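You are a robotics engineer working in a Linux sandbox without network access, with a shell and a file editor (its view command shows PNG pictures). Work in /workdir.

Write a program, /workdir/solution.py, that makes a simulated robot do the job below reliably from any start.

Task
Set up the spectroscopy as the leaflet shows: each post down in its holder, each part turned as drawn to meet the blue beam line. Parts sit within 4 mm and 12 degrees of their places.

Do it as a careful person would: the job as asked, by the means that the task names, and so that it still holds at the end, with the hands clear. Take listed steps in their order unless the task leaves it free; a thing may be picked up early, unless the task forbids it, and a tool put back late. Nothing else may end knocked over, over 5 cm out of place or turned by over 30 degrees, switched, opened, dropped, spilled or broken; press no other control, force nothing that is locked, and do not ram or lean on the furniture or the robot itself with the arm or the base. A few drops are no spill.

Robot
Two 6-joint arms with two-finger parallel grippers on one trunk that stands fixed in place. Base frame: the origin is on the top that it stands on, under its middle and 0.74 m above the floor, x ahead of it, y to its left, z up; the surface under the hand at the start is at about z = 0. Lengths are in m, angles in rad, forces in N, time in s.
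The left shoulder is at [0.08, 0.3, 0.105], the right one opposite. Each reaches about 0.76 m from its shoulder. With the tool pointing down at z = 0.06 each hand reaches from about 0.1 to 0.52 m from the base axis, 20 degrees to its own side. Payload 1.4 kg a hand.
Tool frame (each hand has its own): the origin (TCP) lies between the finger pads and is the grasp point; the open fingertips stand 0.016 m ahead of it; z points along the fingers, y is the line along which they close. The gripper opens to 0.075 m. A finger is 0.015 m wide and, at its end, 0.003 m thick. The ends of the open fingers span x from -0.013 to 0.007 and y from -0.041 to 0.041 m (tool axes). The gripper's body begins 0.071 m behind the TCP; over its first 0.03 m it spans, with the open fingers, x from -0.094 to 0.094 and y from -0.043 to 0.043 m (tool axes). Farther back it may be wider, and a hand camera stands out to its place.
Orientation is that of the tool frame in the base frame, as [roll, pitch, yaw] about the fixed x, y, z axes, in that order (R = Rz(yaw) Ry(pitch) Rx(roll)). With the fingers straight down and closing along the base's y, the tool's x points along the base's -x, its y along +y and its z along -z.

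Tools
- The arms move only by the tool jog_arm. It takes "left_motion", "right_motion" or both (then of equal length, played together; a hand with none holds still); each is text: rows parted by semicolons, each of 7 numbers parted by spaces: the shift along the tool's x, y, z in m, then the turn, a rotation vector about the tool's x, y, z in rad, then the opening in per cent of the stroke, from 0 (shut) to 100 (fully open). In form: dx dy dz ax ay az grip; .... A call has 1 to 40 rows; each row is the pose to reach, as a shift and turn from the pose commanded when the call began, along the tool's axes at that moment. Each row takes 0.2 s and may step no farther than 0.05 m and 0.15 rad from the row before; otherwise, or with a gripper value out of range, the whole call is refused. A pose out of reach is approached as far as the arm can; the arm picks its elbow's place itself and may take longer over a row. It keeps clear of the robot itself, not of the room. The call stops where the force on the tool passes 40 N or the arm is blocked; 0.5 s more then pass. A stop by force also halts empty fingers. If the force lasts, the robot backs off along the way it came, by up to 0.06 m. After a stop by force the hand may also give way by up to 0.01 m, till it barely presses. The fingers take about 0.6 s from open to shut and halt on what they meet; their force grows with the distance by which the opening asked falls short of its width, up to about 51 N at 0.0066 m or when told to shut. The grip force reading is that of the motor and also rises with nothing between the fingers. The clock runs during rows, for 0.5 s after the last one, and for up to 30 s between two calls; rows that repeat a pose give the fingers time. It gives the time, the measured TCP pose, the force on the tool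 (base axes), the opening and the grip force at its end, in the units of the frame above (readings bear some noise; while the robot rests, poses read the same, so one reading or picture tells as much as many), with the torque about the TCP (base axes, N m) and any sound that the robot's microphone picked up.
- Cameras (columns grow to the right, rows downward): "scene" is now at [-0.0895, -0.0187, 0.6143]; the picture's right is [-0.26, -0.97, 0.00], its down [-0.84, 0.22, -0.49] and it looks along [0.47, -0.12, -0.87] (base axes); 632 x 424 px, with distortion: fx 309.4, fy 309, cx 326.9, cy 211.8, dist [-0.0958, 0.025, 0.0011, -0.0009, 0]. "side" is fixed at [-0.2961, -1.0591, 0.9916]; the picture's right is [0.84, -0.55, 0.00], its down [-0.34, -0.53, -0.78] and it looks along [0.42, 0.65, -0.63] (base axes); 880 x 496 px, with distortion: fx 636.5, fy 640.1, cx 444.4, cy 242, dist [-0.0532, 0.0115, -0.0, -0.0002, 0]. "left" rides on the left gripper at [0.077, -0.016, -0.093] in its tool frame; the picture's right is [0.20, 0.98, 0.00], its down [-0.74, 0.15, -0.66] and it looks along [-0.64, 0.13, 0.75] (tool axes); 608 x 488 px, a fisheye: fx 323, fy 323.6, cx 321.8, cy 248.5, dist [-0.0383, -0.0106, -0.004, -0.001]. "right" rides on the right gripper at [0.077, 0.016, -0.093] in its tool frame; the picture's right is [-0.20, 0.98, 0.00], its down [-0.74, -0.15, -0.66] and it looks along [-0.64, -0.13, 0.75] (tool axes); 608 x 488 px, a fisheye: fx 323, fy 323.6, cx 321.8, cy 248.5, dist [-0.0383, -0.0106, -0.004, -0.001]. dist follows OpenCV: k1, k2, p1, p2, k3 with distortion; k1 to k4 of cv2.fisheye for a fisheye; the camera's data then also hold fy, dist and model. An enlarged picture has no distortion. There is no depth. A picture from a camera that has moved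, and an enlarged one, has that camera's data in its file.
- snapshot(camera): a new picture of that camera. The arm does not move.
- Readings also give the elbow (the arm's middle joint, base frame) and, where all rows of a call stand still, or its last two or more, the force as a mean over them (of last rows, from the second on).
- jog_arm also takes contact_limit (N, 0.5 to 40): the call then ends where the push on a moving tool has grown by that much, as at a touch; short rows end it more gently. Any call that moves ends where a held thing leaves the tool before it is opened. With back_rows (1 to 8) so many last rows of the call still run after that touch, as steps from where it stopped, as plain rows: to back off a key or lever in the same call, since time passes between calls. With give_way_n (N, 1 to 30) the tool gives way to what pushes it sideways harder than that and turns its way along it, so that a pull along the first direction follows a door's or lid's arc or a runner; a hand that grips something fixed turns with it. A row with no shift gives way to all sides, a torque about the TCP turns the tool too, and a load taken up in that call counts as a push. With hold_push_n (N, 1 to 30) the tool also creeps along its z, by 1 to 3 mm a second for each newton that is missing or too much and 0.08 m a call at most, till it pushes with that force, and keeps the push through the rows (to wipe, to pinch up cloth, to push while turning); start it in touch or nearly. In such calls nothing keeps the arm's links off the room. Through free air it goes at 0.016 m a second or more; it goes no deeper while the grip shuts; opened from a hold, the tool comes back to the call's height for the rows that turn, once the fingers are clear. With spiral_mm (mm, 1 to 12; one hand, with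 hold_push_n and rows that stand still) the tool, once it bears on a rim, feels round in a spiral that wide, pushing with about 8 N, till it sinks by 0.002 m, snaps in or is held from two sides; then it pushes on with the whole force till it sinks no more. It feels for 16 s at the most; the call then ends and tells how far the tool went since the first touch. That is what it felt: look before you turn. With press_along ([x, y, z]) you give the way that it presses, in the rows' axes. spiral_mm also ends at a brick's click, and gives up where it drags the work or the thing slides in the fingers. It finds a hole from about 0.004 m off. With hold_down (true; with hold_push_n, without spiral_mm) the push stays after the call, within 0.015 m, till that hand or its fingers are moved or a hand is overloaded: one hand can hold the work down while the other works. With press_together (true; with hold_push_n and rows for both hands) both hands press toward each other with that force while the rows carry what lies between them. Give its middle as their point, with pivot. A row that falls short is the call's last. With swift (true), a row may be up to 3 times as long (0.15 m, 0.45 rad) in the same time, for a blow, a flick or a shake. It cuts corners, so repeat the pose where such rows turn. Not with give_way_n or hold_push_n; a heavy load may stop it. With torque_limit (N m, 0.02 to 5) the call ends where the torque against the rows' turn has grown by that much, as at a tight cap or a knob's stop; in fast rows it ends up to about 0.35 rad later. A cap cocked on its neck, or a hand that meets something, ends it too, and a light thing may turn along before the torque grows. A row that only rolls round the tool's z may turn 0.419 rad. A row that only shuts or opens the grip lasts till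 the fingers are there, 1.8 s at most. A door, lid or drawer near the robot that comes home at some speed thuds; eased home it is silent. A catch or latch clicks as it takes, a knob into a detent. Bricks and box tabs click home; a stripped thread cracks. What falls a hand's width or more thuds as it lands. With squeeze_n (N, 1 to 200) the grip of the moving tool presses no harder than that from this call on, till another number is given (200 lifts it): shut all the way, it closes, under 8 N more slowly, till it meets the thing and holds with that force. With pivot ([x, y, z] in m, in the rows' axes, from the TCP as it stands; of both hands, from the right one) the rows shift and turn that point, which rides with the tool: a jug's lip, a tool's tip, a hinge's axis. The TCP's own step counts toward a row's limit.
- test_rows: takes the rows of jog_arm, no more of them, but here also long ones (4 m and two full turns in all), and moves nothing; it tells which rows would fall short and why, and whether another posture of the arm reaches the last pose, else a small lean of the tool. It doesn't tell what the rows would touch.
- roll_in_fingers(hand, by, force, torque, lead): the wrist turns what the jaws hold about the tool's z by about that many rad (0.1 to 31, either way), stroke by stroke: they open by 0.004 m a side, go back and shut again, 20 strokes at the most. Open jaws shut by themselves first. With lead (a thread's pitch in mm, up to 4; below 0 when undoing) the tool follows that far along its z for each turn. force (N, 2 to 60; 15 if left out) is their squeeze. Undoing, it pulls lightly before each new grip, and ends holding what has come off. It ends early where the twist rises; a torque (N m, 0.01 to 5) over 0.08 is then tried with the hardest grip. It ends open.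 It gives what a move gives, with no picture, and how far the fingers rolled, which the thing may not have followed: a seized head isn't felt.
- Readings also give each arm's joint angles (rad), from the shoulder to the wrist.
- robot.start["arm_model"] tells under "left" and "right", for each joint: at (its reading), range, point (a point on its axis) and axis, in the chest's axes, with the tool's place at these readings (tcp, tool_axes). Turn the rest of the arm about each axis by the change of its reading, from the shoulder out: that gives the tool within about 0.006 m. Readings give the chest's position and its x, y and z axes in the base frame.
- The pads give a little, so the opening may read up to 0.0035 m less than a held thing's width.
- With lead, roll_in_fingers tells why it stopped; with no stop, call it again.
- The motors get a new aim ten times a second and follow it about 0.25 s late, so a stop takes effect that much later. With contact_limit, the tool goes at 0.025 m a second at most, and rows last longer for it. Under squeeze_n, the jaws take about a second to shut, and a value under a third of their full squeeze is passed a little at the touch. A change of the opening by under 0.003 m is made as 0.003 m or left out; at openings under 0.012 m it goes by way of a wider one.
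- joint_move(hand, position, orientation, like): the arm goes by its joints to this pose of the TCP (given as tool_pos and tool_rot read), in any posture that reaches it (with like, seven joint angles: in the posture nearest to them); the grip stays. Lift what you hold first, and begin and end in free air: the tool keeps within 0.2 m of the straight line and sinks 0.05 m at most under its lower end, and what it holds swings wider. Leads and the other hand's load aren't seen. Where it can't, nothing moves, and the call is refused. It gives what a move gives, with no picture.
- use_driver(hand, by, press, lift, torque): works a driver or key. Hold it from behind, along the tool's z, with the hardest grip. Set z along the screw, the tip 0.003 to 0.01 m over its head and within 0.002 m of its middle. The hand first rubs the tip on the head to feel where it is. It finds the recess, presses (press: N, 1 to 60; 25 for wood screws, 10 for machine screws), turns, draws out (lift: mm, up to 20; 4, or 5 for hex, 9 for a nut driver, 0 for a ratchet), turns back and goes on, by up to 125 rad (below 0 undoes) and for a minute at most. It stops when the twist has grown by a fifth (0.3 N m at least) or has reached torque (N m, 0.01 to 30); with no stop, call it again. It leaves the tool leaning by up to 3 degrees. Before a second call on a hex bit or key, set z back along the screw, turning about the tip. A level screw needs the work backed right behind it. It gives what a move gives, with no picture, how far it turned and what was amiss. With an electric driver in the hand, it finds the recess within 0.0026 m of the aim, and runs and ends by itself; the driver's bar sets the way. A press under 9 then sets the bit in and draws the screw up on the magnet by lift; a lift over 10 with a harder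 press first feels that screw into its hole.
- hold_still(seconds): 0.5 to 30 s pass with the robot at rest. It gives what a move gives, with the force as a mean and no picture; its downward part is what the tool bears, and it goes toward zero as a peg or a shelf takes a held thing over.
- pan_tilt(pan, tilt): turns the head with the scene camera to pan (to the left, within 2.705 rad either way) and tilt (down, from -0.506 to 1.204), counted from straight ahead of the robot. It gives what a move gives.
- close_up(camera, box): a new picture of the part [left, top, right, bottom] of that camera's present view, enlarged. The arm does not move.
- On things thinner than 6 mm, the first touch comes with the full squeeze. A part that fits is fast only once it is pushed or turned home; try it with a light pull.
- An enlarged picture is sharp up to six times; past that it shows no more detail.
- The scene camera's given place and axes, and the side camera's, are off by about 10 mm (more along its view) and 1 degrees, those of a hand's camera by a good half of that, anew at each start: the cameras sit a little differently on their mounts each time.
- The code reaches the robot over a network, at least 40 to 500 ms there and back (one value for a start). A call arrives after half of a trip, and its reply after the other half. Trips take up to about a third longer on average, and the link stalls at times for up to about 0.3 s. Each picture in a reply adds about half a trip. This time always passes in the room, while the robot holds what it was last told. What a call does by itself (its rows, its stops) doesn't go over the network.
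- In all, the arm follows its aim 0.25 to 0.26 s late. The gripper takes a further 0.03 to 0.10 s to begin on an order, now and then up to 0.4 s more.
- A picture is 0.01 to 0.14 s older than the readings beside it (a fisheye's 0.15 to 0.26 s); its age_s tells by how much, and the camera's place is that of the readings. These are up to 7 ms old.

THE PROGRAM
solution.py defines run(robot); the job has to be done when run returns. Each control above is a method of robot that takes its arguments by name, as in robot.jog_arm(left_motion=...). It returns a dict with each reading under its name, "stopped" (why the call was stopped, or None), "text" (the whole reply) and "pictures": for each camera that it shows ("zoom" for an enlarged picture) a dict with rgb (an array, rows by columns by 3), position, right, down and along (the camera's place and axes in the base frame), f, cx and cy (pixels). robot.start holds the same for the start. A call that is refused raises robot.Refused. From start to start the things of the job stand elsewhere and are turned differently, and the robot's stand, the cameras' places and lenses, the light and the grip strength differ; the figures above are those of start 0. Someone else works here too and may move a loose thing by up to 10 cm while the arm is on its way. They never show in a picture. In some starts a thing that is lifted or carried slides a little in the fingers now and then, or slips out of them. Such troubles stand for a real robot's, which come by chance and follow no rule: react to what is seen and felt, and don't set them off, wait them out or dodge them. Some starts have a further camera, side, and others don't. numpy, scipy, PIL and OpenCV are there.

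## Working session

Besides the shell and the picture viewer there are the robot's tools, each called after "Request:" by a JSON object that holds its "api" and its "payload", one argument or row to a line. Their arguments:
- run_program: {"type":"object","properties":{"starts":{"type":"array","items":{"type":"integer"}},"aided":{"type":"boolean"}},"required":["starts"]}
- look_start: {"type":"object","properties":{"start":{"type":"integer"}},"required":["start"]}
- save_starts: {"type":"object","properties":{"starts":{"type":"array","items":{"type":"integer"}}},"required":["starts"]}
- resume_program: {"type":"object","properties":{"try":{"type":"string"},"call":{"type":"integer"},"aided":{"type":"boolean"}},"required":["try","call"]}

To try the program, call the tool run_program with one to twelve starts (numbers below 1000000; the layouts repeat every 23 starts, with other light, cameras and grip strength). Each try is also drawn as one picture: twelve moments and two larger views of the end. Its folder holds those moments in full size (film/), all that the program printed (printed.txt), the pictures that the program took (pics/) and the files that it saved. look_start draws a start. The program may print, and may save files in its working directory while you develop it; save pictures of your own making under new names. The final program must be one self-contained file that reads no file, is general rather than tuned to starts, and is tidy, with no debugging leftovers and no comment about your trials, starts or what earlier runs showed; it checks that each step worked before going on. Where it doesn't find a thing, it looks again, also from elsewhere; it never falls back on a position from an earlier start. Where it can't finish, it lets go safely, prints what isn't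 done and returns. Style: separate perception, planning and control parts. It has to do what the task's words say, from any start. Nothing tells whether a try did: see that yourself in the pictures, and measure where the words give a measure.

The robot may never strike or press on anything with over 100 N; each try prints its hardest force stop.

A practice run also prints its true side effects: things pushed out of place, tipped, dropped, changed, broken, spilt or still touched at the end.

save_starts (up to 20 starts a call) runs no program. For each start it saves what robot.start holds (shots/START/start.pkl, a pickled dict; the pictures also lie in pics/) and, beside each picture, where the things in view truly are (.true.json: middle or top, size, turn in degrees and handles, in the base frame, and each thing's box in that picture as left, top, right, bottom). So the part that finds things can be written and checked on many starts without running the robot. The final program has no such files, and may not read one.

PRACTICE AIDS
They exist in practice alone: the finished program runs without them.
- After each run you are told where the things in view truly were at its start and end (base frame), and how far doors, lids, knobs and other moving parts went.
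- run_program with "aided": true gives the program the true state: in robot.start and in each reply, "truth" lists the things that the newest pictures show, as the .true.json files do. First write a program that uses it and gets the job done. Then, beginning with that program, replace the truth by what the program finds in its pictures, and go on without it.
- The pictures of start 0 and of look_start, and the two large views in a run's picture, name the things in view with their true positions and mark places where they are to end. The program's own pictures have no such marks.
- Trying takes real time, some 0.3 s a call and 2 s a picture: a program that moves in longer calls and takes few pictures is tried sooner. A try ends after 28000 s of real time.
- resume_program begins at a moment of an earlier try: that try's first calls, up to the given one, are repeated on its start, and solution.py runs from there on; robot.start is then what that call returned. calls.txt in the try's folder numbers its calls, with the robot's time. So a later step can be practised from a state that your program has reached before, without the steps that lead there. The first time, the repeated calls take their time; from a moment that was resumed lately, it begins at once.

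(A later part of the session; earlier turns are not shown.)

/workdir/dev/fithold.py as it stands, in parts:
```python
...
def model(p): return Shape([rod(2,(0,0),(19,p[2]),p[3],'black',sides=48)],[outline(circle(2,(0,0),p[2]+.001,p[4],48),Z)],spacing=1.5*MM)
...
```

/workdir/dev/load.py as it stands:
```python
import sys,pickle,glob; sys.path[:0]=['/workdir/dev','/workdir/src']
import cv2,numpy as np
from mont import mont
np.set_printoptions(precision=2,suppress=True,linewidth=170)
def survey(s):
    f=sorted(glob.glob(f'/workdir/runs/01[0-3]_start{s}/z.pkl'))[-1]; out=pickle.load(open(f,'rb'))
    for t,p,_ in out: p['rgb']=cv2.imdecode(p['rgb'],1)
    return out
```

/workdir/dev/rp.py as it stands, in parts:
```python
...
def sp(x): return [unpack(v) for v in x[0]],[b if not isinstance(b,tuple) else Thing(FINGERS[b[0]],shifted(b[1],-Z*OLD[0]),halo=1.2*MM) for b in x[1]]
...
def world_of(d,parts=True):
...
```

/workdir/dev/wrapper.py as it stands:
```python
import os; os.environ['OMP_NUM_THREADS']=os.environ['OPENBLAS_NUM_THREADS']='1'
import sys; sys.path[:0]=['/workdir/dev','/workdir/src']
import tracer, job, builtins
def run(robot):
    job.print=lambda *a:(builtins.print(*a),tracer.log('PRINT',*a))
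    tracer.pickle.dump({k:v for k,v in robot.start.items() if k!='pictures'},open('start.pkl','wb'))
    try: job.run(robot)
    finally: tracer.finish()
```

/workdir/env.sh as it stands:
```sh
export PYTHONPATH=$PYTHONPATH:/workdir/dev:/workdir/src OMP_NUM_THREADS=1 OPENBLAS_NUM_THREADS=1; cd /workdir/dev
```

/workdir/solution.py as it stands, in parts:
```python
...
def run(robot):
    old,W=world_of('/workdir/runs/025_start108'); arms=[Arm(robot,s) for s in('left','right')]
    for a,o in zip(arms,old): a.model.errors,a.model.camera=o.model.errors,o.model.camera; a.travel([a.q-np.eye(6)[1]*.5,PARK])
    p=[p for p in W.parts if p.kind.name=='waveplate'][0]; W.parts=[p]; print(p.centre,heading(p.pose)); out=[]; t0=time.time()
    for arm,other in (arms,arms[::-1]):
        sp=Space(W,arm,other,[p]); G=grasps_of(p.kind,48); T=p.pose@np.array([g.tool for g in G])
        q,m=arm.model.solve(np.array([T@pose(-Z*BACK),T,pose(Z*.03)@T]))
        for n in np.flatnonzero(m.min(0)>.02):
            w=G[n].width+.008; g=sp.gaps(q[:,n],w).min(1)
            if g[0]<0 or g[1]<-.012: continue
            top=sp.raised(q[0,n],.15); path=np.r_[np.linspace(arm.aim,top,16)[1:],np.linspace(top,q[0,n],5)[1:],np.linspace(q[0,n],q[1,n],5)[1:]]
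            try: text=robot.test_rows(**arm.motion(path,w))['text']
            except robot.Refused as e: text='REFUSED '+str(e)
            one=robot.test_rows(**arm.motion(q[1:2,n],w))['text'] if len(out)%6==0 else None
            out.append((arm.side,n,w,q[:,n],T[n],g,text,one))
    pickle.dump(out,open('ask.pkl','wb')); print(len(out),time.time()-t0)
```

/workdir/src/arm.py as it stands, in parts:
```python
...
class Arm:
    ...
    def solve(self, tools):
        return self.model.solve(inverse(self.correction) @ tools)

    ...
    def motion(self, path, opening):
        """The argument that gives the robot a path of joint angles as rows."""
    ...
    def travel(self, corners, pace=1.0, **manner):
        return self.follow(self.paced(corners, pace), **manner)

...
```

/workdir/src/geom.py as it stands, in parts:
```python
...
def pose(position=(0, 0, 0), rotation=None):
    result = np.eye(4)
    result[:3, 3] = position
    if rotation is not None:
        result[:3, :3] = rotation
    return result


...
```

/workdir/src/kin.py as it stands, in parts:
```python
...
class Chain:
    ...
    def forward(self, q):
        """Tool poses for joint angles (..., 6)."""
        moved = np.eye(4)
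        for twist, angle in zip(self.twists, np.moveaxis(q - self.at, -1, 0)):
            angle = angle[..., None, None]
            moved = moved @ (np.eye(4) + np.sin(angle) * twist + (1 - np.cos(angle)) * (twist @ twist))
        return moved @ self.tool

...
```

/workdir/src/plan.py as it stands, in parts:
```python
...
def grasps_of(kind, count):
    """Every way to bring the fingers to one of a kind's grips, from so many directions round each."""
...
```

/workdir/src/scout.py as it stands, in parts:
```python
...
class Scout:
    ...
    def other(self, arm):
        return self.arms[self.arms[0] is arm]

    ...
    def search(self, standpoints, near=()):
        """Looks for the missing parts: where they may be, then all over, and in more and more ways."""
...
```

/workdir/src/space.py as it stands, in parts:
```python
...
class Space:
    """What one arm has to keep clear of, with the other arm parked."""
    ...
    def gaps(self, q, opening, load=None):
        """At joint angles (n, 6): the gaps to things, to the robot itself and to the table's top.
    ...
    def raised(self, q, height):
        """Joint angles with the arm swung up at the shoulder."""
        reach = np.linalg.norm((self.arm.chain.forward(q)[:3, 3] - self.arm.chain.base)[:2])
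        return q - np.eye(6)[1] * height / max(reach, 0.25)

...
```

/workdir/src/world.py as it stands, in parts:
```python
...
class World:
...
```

```bash
cd /workdir; . ./env.sh; cp wrapper.py ../solution.py; sed -n '/^class ArmModel/,$p' ../src/calib.py; cat > x10.py <<'E'
from rp import *
arms,W=world_of('/workdir/runs/025_start108'); D=pickle.load(open('/workdir/runs/026_start108/ask.pkl','rb'))
for a in arms: print(a.side,np.round(a.model.errors*1e3))
print({d[6][:60] for d in D if 'short' not in d[6]},[d[6] for d in D if 'short' in d[6]][0],[d[7] for d in D if d[7]][:2])
for side,n,w,q,T,g,text,one in D:
    a=arms[side=='right']; sp=Space(W,a,arms[side=='left'],W.parts); keep=a.model.tool; a.model.tool=a.chain.forward; g2=sp.gaps(q[:2],w).min(1); a.model.tool=keep
    print(side[0],n,int(w*1e3),'z',T[:3,2].round(1),'room %.0f own %.0f nominal %.0f'%(g[0]*1e3,g[1]*1e3,g2[1]*1e3),text[text.index('(')+1:][:8]+text[text.index('short by'):][:16] if 'short' in text else 'OK')
E
python x10.py
```

```text
class ArmModel:
    """Where the fingers and the camera of an arm truly are, given its joint readings.

    Its errors are a pose of the foot, joint offsets and a pose of the tool."""

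    SPREADS = np.r_[[0.008] * 3, [0.015] * 3, [0.03] * 6, [1.2 * MM] * 3, [0.006] * 3]

    def __init__(self, chain, sign):
        self.chain, self.errors, self.sightings, self.calibrated = chain, np.zeros(18), [], False
        axes = np.array([(0.203 * sign, 0.979, 0), (-0.7386, 0.1535 * sign, -0.6565), (-0.6428, 0.1332 * sign, 0.7544)])
        place = np.array([77.4, -16.2 * sign, -93.6]) * MM
        self.camera = self.stated_camera = pose(place, Rotation.from_matrix(axes.T).as_matrix())

    def tool(self, q, errors=None):
        x = self.errors if errors is None else errors
        return nudge(x[:6]) @ self.chain.forward(q + x[6:12]) @ nudge(x[12:])

    def solve(self, tools):
        """Joint readings at which the fingers are at these poses, and their margin to the limits."""
        x = self.errors
        return self.chain.solve(inverse(nudge(x[:6])) @ tools @ inverse(nudge(x[12:])), x[6:12])

    def learn(self, q, camera, point):
        """Takes in the camera's true pose, as found from dots round a point."""
        self.sightings.append((q, camera, apply(inverse(camera), point)))
        q, cameras, points = (np.array(column) for column in zip(*self.sightings[-60:]))
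        spread = 0.5 * MM + 0.002 * np.linalg.norm(points, axis=1, keepdims=True)

        def misses(x):
            model = self.tool(q, x) @ self.camera
            shift = ((model - cameras)[:, :3, :3] @ points[..., None])[..., 0] + (model - cameras)[:, :3, 3]
            twist = np.cross(cameras[:, :3, :3], model[:, :3, :3], axis=1).sum(2) / 2
            return np.r_[x / self.SPREADS, np.c_[shift / spread, twist / (2 * spread)].ravel()]

        self.errors = least_squares(misses, self.errors, x_scale=self.SPREADS, loss="soft_l1", f_scale=2.5,
                                    max_nfev=10).x
left [ -7.   7.  -5.   5. -18.  12. -12.   9.  -1. -25. -11.  30.  -0.  -0.  -0.   1.  -2.  -1.]
right [ -2.   3.   1.  -4.  -4.   1.  11.   9.  -2. -20. -10.  29.  -0.   0.  -1.  -0.   2.   1.]
set() left hand would fall short: row 15, 16, 17, 18, 19, 20, 21, 22, 23 (row 15: the arm would meet the robot's body; short by 0.016 m and 0.052 rad; no clear posture reaches the last pose from here; it does with the tool turned by [-0.262, 0.454, 0.0] rad about the base axes) ["left hand would fall short: row 1 (row 1: the arm would meet the robot's body; short by 0.057 m and 0.209 rad; no clear posture reaches the last pose from here; it does with the tool turned by [-0.262, 0.454, 0.0] rad about the base axes)", "left hand would fall short: row 1 (row 1: the arm would meet the robot's body; short by 0.053 m and 0.227 rad; no clear posture reaches the last pose from here; it does with the tool turned by [-0.105, 0.175, 0.157] rad about the base axes)"]
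l 726 20 z [ 0. -0. -1.] room 25 own -7 nominal -1 row 15: short by 0.016 m
l 727 20 z [ 0. -0. -1.] room 25 own -7 nominal -1 row 15: short by 0.015 m
l 728 20 z [ 0.1 -0.1 -1. ] room 25 own -8 nominal -4 row 15: short by 0.018 m
l 729 20 z [ 0.1 -0.1 -1. ] room 25 own -7 nominal -4 row 15: short by 0.015 m
l 730 20 z [ 0.1 -0.2 -1. ] room 25 own -6 nominal -5 row 15: short by 0.019 m
l 753 20 z [-0.4  0.6 -0.7] room 1 own 3 nominal 9 row 21: short by 0.006 m
l 754 20 z [-0.3  0.5 -0.8] room 5 own 3 nominal 11 row 16: short by 0.008 m
l 755 20 z [-0.3  0.5 -0.8] room 7 own 4 nominal 11 row 16: short by 0.004 m
l 756 20 z [-0.3  0.4 -0.9] room 12 own 4 nominal 15 row 15: short by 0.008 m
l 757 20 z [-0.3  0.4 -0.9] room 16 own 6 nominal 14 row 15: short by 0.005 m
l 758 20 z [-0.2  0.3 -0.9] room 25 own -1 nominal 9 row 15: short by 0.011 m
l 759 20 z [-0.2  0.3 -0.9] room 25 own 0 nominal 11 row 15: short by 0.008 m
l 760 20 z [-0.1  0.2 -1. ] room 25 own -8 nominal 3 row 15: short by 0.013 m
l 761 20 z [-0.1  0.2 -1. ] room 25 own -6 nominal 4 row 15: short by 0.01 m 
l 762 20 z [-0.1  0.1 -1. ] room 25 own -6 nominal -3 row 15: short by 0.015 m
l 763 20 z [-0.1  0.1 -1. ] room 25 own -6 nominal -3 row 15: short by 0.012 m
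l 764 20 z [ 0. -0. -1.] room 25 own -2 nominal -2 row 14: short by 0.007 m
l 765 20 z [ 0. -0. -1.] room 25 own -1 nominal -2 row 14: short by 0.005 m
l 766 20 z [ 0.1 -0.1 -1. ] room 25 own 1 nominal 1 row 14: short by 0.005 m
l 767 20 z [ 0.1 -0.1 -1. ] room 25 own 1 nominal 1 row 14: short by 0.004 m
l 768 20 z [ 0.1 -0.2 -1. ] room 25 own 3 nominal 3 row 14: short by 0.003 m
l 769 20 z [ 0.1 -0.2 -1. ] room 25 own 5 nominal 4 row 15: short by 0.015 m
l 770 20 z [ 0.2 -0.3 -0.9] room 25 own 12 nominal 6 row 15: short by 0.014 m
l 771 20 z [ 0.2 -0.3 -0.9] room 25 own 15 nominal 7 row 15: short by 0.012 m
l 772 20 z [ 0.3 -0.4 -0.9] room 25 own 21 nominal 10 row 15: short by 0.01 m 
l 773 20 z [ 0.3 -0.4 -0.9] room 25 own 22 nominal 13 row 15: short by 0.007 m
l 774 20 z [ 0.3 -0.5 -0.8] room 25 own 19 nominal 18 row 15: short by 0.005 m
l 775 20 z [ 0.3 -0.5 -0.8] room 25 own 22 nominal 21 row 15: short by 0.003 m
l 776 20 z [ 0.4 -0.6 -0.7] room 25 own 14 nominal 16 row 16: short by 0.009 m
l 777 20 z [ 0.4 -0.6 -0.7] room 25 own 18 nominal 17 row 19: short by 0.007 m
l 778 20 z [ 0.4 -0.7 -0.6] room 25 own 9 nominal 12 row 20: short by 0.012 m
l 779 20 z [ 0.4 -0.7 -0.6] room 23 own 13 nominal 13 row 20: short by 0.01 m 
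l 781 20 z [ 0.5 -0.7 -0.5] room 1 own 7 nominal 9 row 19: short by 0.009 m
l 799 20 z [-0.1  0.2 -1. ] room 25 own -6 nominal -5 row 14: short by 0.006 m
l 800 20 z [-0.1  0.1 -1. ] room 25 own -4 nominal -5 row 14: short by 0.007 m
l 801 20 z [-0.1  0.1 -1. ] room 25 own -4 nominal -5 row 14: short by 0.005 m
```

```bash
cd /workdir; . ./env.sh; cat > x10.py <<'E'
from rp import *
import re
arms,W=world_of('/workdir/runs/025_start108'); D=pickle.load(open('/workdir/runs/026_start108/ask.pkl','rb'))
for side,n,w,q,T,g,text,one in D[::2]:
    rows=re.search(r'row ([\d, ]+) \(',text)[1].split(', ')
    print(n,'z',T[:3,2].round(1),'x',T[:3,0].round(1),'q',q[1].round(2).tolist(),'back J3 %.2f'%q[0,2],rows[0],rows[-1],text.split('rad; ',1)[1][:22] if 'rad; ' in text else '',text[text.rfind('['):text.rfind(']')+1])
p=[p for p in W.parts if p.kind.name=='waveplate'][0]; G=grasps_of(p.kind,48); T=p.pose@np.array([g.tool for g in G]); w=np.array([g.width for g in G])
for a in arms:
    q,m=a.model.solve(np.array([T@pose(-Z*BACK),T,pose(Z*.03)@T])); sp=Space(W,a,arms[a is arms[0]],[p])
    ok=np.flatnonzero((m[1]>-.1)&(w>.013)); print(a.side,len(ok))
    for n in sorted(ok,key=lambda n:-sp.gaps(q[1:2,n],w[n]+.008)[:2].min())[:6]: print('  ',n,int(w[n]*1e3),T[n,:3,2].round(1),m[:,n].round(2),q[1,n].round(2).tolist(),(sp.gaps(q[:,n],w[n]+.008)[:2]*1e3).round().tolist())
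E
python x10.py
```

```text
726 z [ 0. -0. -1.] x [-0.6  0.8 -0. ] q [-0.2, -0.64, 2.55, 1.26, 1.57, -1.25] back J3 2.40 15 23 no clear posture reach [-0.262, 0.454, 0.0]
728 z [ 0.1 -0.1 -1. ] x [-0.5  0.8 -0.1] q [-0.41, -0.68, 2.55, 1.28, 1.45, -1.45] back J3 2.40 15 23 no clear posture reach [-0.262, 0.454, -0.07]
730 z [ 0.1 -0.2 -1. ] x [-0.5  0.8 -0.3] q [-0.62, -0.67, 2.55, 1.32, 1.32, -1.67] back J3 2.39 15 23 no clear posture reach 
754 z [-0.3  0.5 -0.8] x [-0.4  0.7  0.6] q [0.36, -0.06, 2.49, 1.27, 1.95, -0.59] back J3 2.35 16 23 no clear posture reach [-0.105, 0.175, 0.157]
756 z [-0.3  0.4 -0.9] x [-0.5  0.7  0.5] q [0.29, -0.2, 2.51, 1.26, 1.9, -0.69] back J3 2.37 15 23 no clear posture reach [-0.227, 0.401, 0.262]
758 z [-0.2  0.3 -0.9] x [-0.5  0.8  0.4] q [0.21, -0.34, 2.53, 1.25, 1.85, -0.8] back J3 2.38 15 23 no clear posture reach [-0.244, 0.419, 0.209]
760 z [-0.1  0.2 -1. ] x [-0.5  0.8  0.2] q [0.11, -0.46, 2.54, 1.25, 1.77, -0.92] back J3 2.39 15 23 no clear posture reach [-0.244, 0.436, 0.14]
762 z [-0.1  0.1 -1. ] x [-0.5  0.8  0.1] q [-0.03, -0.57, 2.55, 1.25, 1.68, -1.07] back J3 2.40 15 23 no clear posture reach [-0.262, 0.454, 0.07]
764 z [ 0. -0. -1.] x [ 0.6 -0.8  0. ] q [-0.95, -0.63, 2.55, 1.26, 1.58, 1.14] back J3 2.40 14 23 no clear posture reach 
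766 z [ 0.1 -0.1 -1. ] x [ 0.5 -0.8  0.1] q [-1.12, -0.55, 2.54, 1.25, 1.47, 0.98] back J3 2.40 14 23 no clear posture reach 
768 z [ 0.1 -0.2 -1. ] x [ 0.5 -0.8  0.3] q [-1.25, -0.44, 2.53, 1.25, 1.39, 0.83] back J3 2.39 14 23 no clear posture reach [-0.262, 0.436, -0.14]
770 z [ 0.2 -0.3 -0.9] x [ 0.5 -0.8  0.4] q [-1.35, -0.31, 2.52, 1.25, 1.32, 0.71] back J3 2.37 15 23 no clear posture reach [-0.244, 0.419, -0.209]
772 z [ 0.3 -0.4 -0.9] x [ 0.5 -0.7  0.5] q [-1.43, -0.17, 2.5, 1.26, 1.26, 0.6] back J3 2.36 15 23 no clear posture reach [-0.227, 0.384, -0.262]
774 z [ 0.3 -0.5 -0.8] x [ 0.4 -0.7  0.6] q [-1.49, -0.03, 2.48, 1.28, 1.22, 0.51] back J3 2.34 15 23 no clear posture reach 
776 z [ 0.4 -0.6 -0.7] x [ 0.4 -0.6  0.7] q [-1.53, 0.12, 2.46, 1.29, 1.18, 0.43] back J3 2.31 16 23 no clear posture reach 
778 z [ 0.4 -0.7 -0.6] x [ 0.3 -0.5  0.8] q [-1.56, 0.26, 2.43, 1.31, 1.15, 0.35] back J3 2.28 20 23 no clear posture reach 
781 z [ 0.5 -0.7 -0.5] x [ 0.3 -0.4  0.9] q [-1.6, 0.42, 2.38, 1.35, 1.13, 0.27] back J3 2.23 19 23 no clear posture reach 
800 z [-0.1  0.1 -1. ] x [ 0.5 -0.8 -0.1] q [-0.76, -0.68, 2.55, 1.28, 1.71, 1.34] back J3 2.40 14 23 no clear posture reach 
left 359
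   101 15 [ 0.3 -0.4 -0.9] [-0.1   0.04 -0.09] [-1.45, -0.24, 2.34, 1.5, 1.27, 0.59] [[25.0, 25.0, 25.0], [34.0, 26.0, 27.0]]
   102 15 [ 0.3 -0.5 -0.8] [-0.09  0.05 -0.09] [-1.48, -0.13, 2.37, 1.49, 1.22, 0.51] [[25.0, 25.0, 25.0], [34.0, 25.0, 25.0]]
   103 15 [ 0.3 -0.5 -0.8] [-0.1   0.04 -0.1 ] [-1.5, -0.12, 2.35, 1.5, 1.22, 0.5] [[25.0, 25.0, 25.0], [34.0, 28.0, 28.0]]
   104 15 [ 0.3 -0.5 -0.8] [-0.11  0.03 -0.11] [-1.51, -0.12, 2.34, 1.51, 1.23, 0.49] [[25.0, 25.0, 25.0], [35.0, 30.0, 30.0]]
   105 15 [ 0.4 -0.6 -0.7] [-0.11  0.03 -0.1 ] [-1.53, -0.01, 2.37, 1.5, 1.18, 0.43] [[25.0, 25.0, 25.0], [34.0, 27.0, 27.0]]
   106 15 [ 0.4 -0.6 -0.7] [-0.12  0.02 -0.11] [-1.54, 0.0, 2.35, 1.51, 1.19, 0.42] [[25.0, 25.0, 25.0], [35.0, 30.0, 30.0]]
right 70
   653 15 [-0.5  0.8 -0.4] [0.43 0.22 0.05] [1.29, 1.07, 0.71, 0.37, 0.81, -0.45] [[-9.0, 10.0, 16.0], [24.0, 13.0, 13.0]]
   147 15 [-0.5  0.8 -0.4] [0.46 0.26 0.11] [1.28, 1.05, 0.75, 0.35, 0.81, -0.45] [[-10.0, 9.0, 14.0], [25.0, 13.0, 13.0]]
   652 15 [-0.5  0.8 -0.4] [0.42 0.2  0.02] [1.29, 1.09, 0.69, 0.37, 0.81, -0.44] [[-9.0, 8.0, 16.0], [22.0, 11.0, 13.0]]
   148 15 [-0.5  0.8 -0.4] [0.47 0.28 0.13] [1.28, 1.04, 0.77, 0.35, 0.8, -0.45] [[-7.0, 6.0, 14.0], [26.0, 15.0, 15.0]]
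   651 15 [-0.5  0.8 -0.4] [ 0.41  0.18 -0.01] [1.3, 1.1, 0.67, 0.37, 0.82, -0.44] [[-10.0, 6.0, 15.0], [21.0, 9.0, 13.0]]
   149 15 [-0.5  0.8 -0.4] [0.48 0.29 0.15] [1.27, 1.02, 0.78, 0.35, 0.8, -0.46] [[-5.0, 3.0, 15.0], [27.0, 17.0, 17.0]]
```

```bash
cd /workdir; . ./env.sh; cat > exp_ask.py <<'E'
import os; os.environ['OMP_NUM_THREADS']=os.environ['OPENBLAS_NUM_THREADS']='1'
import sys,pickle,time,re; sys.path[:0]=['/workdir/dev','/workdir/src']
from job import *
def run(robot):
    arms=[Arm(robot,s) for s in('left','right')]; rng=np.random.default_rng(int(abs(robot.start['left_tool_pos'][0])*1e4)); out=[]; t0=time.time()
    for a in arms: a.travel([a.q-np.eye(6)[1]*.5,PARK])
    W=World([a.chain.base for a in arms])
    while len(out)<1300 and time.time()-t0<700:
        k=len(out)%2; arm,other=arms[k],arms[1-k]; c=arm.chain; sp=Space(W,arm,other); sp.low[:]=-2; sp.high[:]=2
        site=[0,0,1,1,2][len(out)//2%5]; centre=[c.base,other.chain.base,np.zeros(3)][site]; N=300
        az=rng.uniform(-1.9,1.9,N); out_=np.c_[np.cos(az),np.sin(az),0*az]; p=centre+rng.uniform(.05,.19,(N,1))*out_+Z*rng.uniform(.012,.12,(N,1))
        b=rng.uniform(0,7,N); R=Rotation.from_rotvec(rng.uniform(0,1.3,(N,1))*np.c_[np.cos(b),np.sin(b),0*b]).as_matrix()@Rotation.from_rotvec(np.outer(rng.uniform(0,2*np.pi,N),Z)).as_matrix()@np.diag([-1.,1,-1])
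        T=np.tile(np.eye(4),(N,1,1)); T[:,:3,:3]=R; T[:,:3,3]=p; S=T.copy(); S[:,:3,3]+=out_*rng.uniform(.04,.09,(N,1))+Z*rng.uniform(0,.05,(N,1))
        (q,m),(qs,ms)=c.solve(T),c.solve(S); ok=np.flatnonzero((m>.03)&(ms>.05)&(np.abs(q-qs).max(1)<1.0))
        if not len(ok): continue
        w=rng.choice([.02,.045,.075]); g,gs=sp.gaps(q[ok],w),sp.gaps(qs[ok],w); ok=ok[(g[2]>0)&(g[1]<.012)&(g[1]>-.03)&(gs[1]>.03)]
        if not len(ok): continue
        n=ok[0]; top=sp.raised(qs[n],.12); path=np.r_[np.linspace(arm.aim,top,12)[1:],np.linspace(top,qs[n],4)[1:],np.linspace(qs[n],q[n],27)[1:]]
        if c.solve(c.forward(path))[1].min()<.02: continue
        try: text=robot.test_rows(**arm.motion(path,w))['text']
        except robot.Refused as e: continue
        out.append((k,site,w,path,text))
    pickle.dump(out,open('ask.pkl','wb')); pickle.dump({k:v for k,v in robot.start.items() if k!='pictures'},open('start.pkl','wb')); print(len(out),time.time()-t0)
E
cp exp_ask.py ../solution.py
```

```text
(no output)
```

Request:
{"api": "run_program", "payload": {
  "starts": [108,93]
}}

```text
start 108: the program ran to its end; ended at 486 s after 1302 calls; force stops 0; side effects: none; picture: runs/027_start108/film.png
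truly, at the start (base frame, m): spectroscopy breadboard middle [0.265, 0.141, 0.028], turned 177.0 degrees; cell cradle middle [0.188, 0.53, 0.036], turned -26.0 degrees; red mirror middle [0.54, 0.455, 0.022], turned -136.0 degrees; cube table middle [0.292, 0.616, 0.035], turned -160.0 degrees; red mirror middle [0.161, -0.069, 0.022], turned -66.0 degrees; green detector middle [0.419, -0.024, 0.053], turned 173.0 degrees; blue collimator middle [0.455, 0.517, 0.046], turned 91.0 degrees; black iris middle [0.264, -0.334, 0.051], turned 29.0 degrees; red mirror middle [0.292, -0.04, 0.022], turned 116.0 degrees; polarising cube middle [0.34, -0.22, 0.01], turned 28.0 degrees; vapour cell middle [0.471, 0.168, 0.013], turned 113.0 degrees; heater jacket middle [0.565, -0.161, 0.016], turned 97.0 degrees; optics stand middle [0.375, 0.435, 0.013], turned -90.0 degrees; optics stand middle [0.408, -0.117, 0.013], turned -90.0 degrees; cell rest middle [0.29, -0.125, 0.007], turned -90.0 degrees; spectroscopy leaflet middle [0.613, 0.143, 0.133], turned -91.0 degrees
truly, at the end (base frame, m): spectroscopy breadboard middle [0.265, 0.141, 0.028], turned 177.0 degrees; cell cradle middle [0.188, 0.53, 0.036], turned -26.0 degrees; red mirror middle [0.54, 0.455, 0.022], turned -136.0 degrees; cube table middle [0.292, 0.616, 0.035], turned -160.0 degrees; red mirror middle [0.161, -0.069, 0.022], turned -66.0 degrees; green detector middle [0.419, -0.024, 0.053], turned 173.0 degrees; blue collimator middle [0.455, 0.517, 0.046], turned 91.0 degrees; gold waveplate middle [0.142, 0.358, 0.048], turned -57.0 degrees; black iris middle [0.264, -0.334, 0.051], turned 29.0 degrees; red mirror middle [0.292, -0.04, 0.022], turned 116.0 degrees; polarising cube middle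 [0.34, -0.22, 0.01], turned 28.0 degrees; vapour cell middle [0.471, 0.168, 0.013], turned 113.0 degrees; heater jacket middle [0.565, -0.161, 0.016], turned 97.0 degrees
1300 404.51160073280334

start 93: the program ran to its end; ended at 155 s after 1302 calls; force stops 0; side effects: none; picture: runs/027_start93/film.png
truly, at the start (base frame, m): spectroscopy breadboard middle [0.303, 0.034, 0.028], turned 177.0 degrees; cell cradle middle [0.158, 0.448, 0.036], turned -17.0 degrees; red mirror middle [0.35, 0.203, 0.022], turned 142.0 degrees; cube table middle [0.536, 0.419, 0.035], turned 62.0 degrees; red mirror middle [0.449, -0.363, 0.022], turned -18.0 degrees; green detector middle [0.252, -0.123, 0.053], turned -144.0 degrees; blue collimator middle [0.208, 0.35, 0.046], turned 20.0 degrees; gold waveplate middle [0.558, 0.323, 0.048], turned -81.0 degrees; black iris middle [0.28, -0.295, 0.051], turned 28.0 degrees; red mirror middle [0.562, -0.204, 0.022], turned 152.0 degrees; polarising cube middle [0.156, -0.284, 0.01], turned 45.0 degrees; vapour cell middle [0.128, -0.198, 0.013], turned 163.0 degrees; heater jacket middle [0.347, -0.377, 0.016], turned -122.0 degrees; optics stand middle [0.375, 0.335, 0.013], turned -90.0 degrees; optics stand middle [0.423, -0.203, 0.013], turned -89.0 degrees; cell rest middle [0.29, -0.225, 0.007], turned -90.0 degrees
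truly, at the end (base frame, m): spectroscopy breadboard middle [0.303, 0.034, 0.028], turned 177.0 degrees; cell cradle middle [0.158, 0.448, 0.036], turned -17.0 degrees; red mirror middle [0.35, 0.203, 0.022], turned 142.0 degrees; cube table middle [0.536, 0.419, 0.035], turned 62.0 degrees; red mirror middle [0.449, -0.363, 0.022], turned -18.0 degrees; green detector middle [0.252, -0.123, 0.053], turned -144.0 degrees; blue collimator middle [0.208, 0.35, 0.046], turned 20.0 degrees; gold waveplate middle [0.558, 0.323, 0.048], turned -81.0 degrees; black iris middle [0.28, -0.295, 0.051], turned 28.0 degrees; red mirror middle [0.562, -0.204, 0.022], turned 152.0 degrees; polarising cube middle [0.156, -0.284, 0.01], turned 45.0 degrees; vapour cell middle [0.128, -0.198, 0.013], turned 163.0 degrees; heater jacket middle [0.347, -0.377, 0.016], turned -122.0 degrees; optics stand middle [0.375, 0.335, 0.013], turned -90.0 degrees
1300 270.3010003566742
```

```bash
cd /workdir; cp dev/wrapper.py solution.py; wc -l src/*.py; ls runs | tail -20
```

```text
   199 src/arm.py
    77 src/body.py
   109 src/calib.py
   149 src/fit.py
   131 src/geom.py
    43 src/goals.py
   215 src/hands.py
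   176 src/job.py
    71 src/kin.py
   197 src/parts.py
   294 src/plan.py
   317 src/scout.py
   102 src/search.py
   181 src/shape.py
   150 src/space.py
   175 src/view.py
   326 src/world.py
  2912 total
023_start94
024_start82
024_start83
024_start84
024_start85
024_start86
024_start87
024_start88
024_start89
025_start103
025_start107
025_start108
025_start110
025_start112
025_start117
025_start137
025_start93
026_start108
027_start108
027_start93
```

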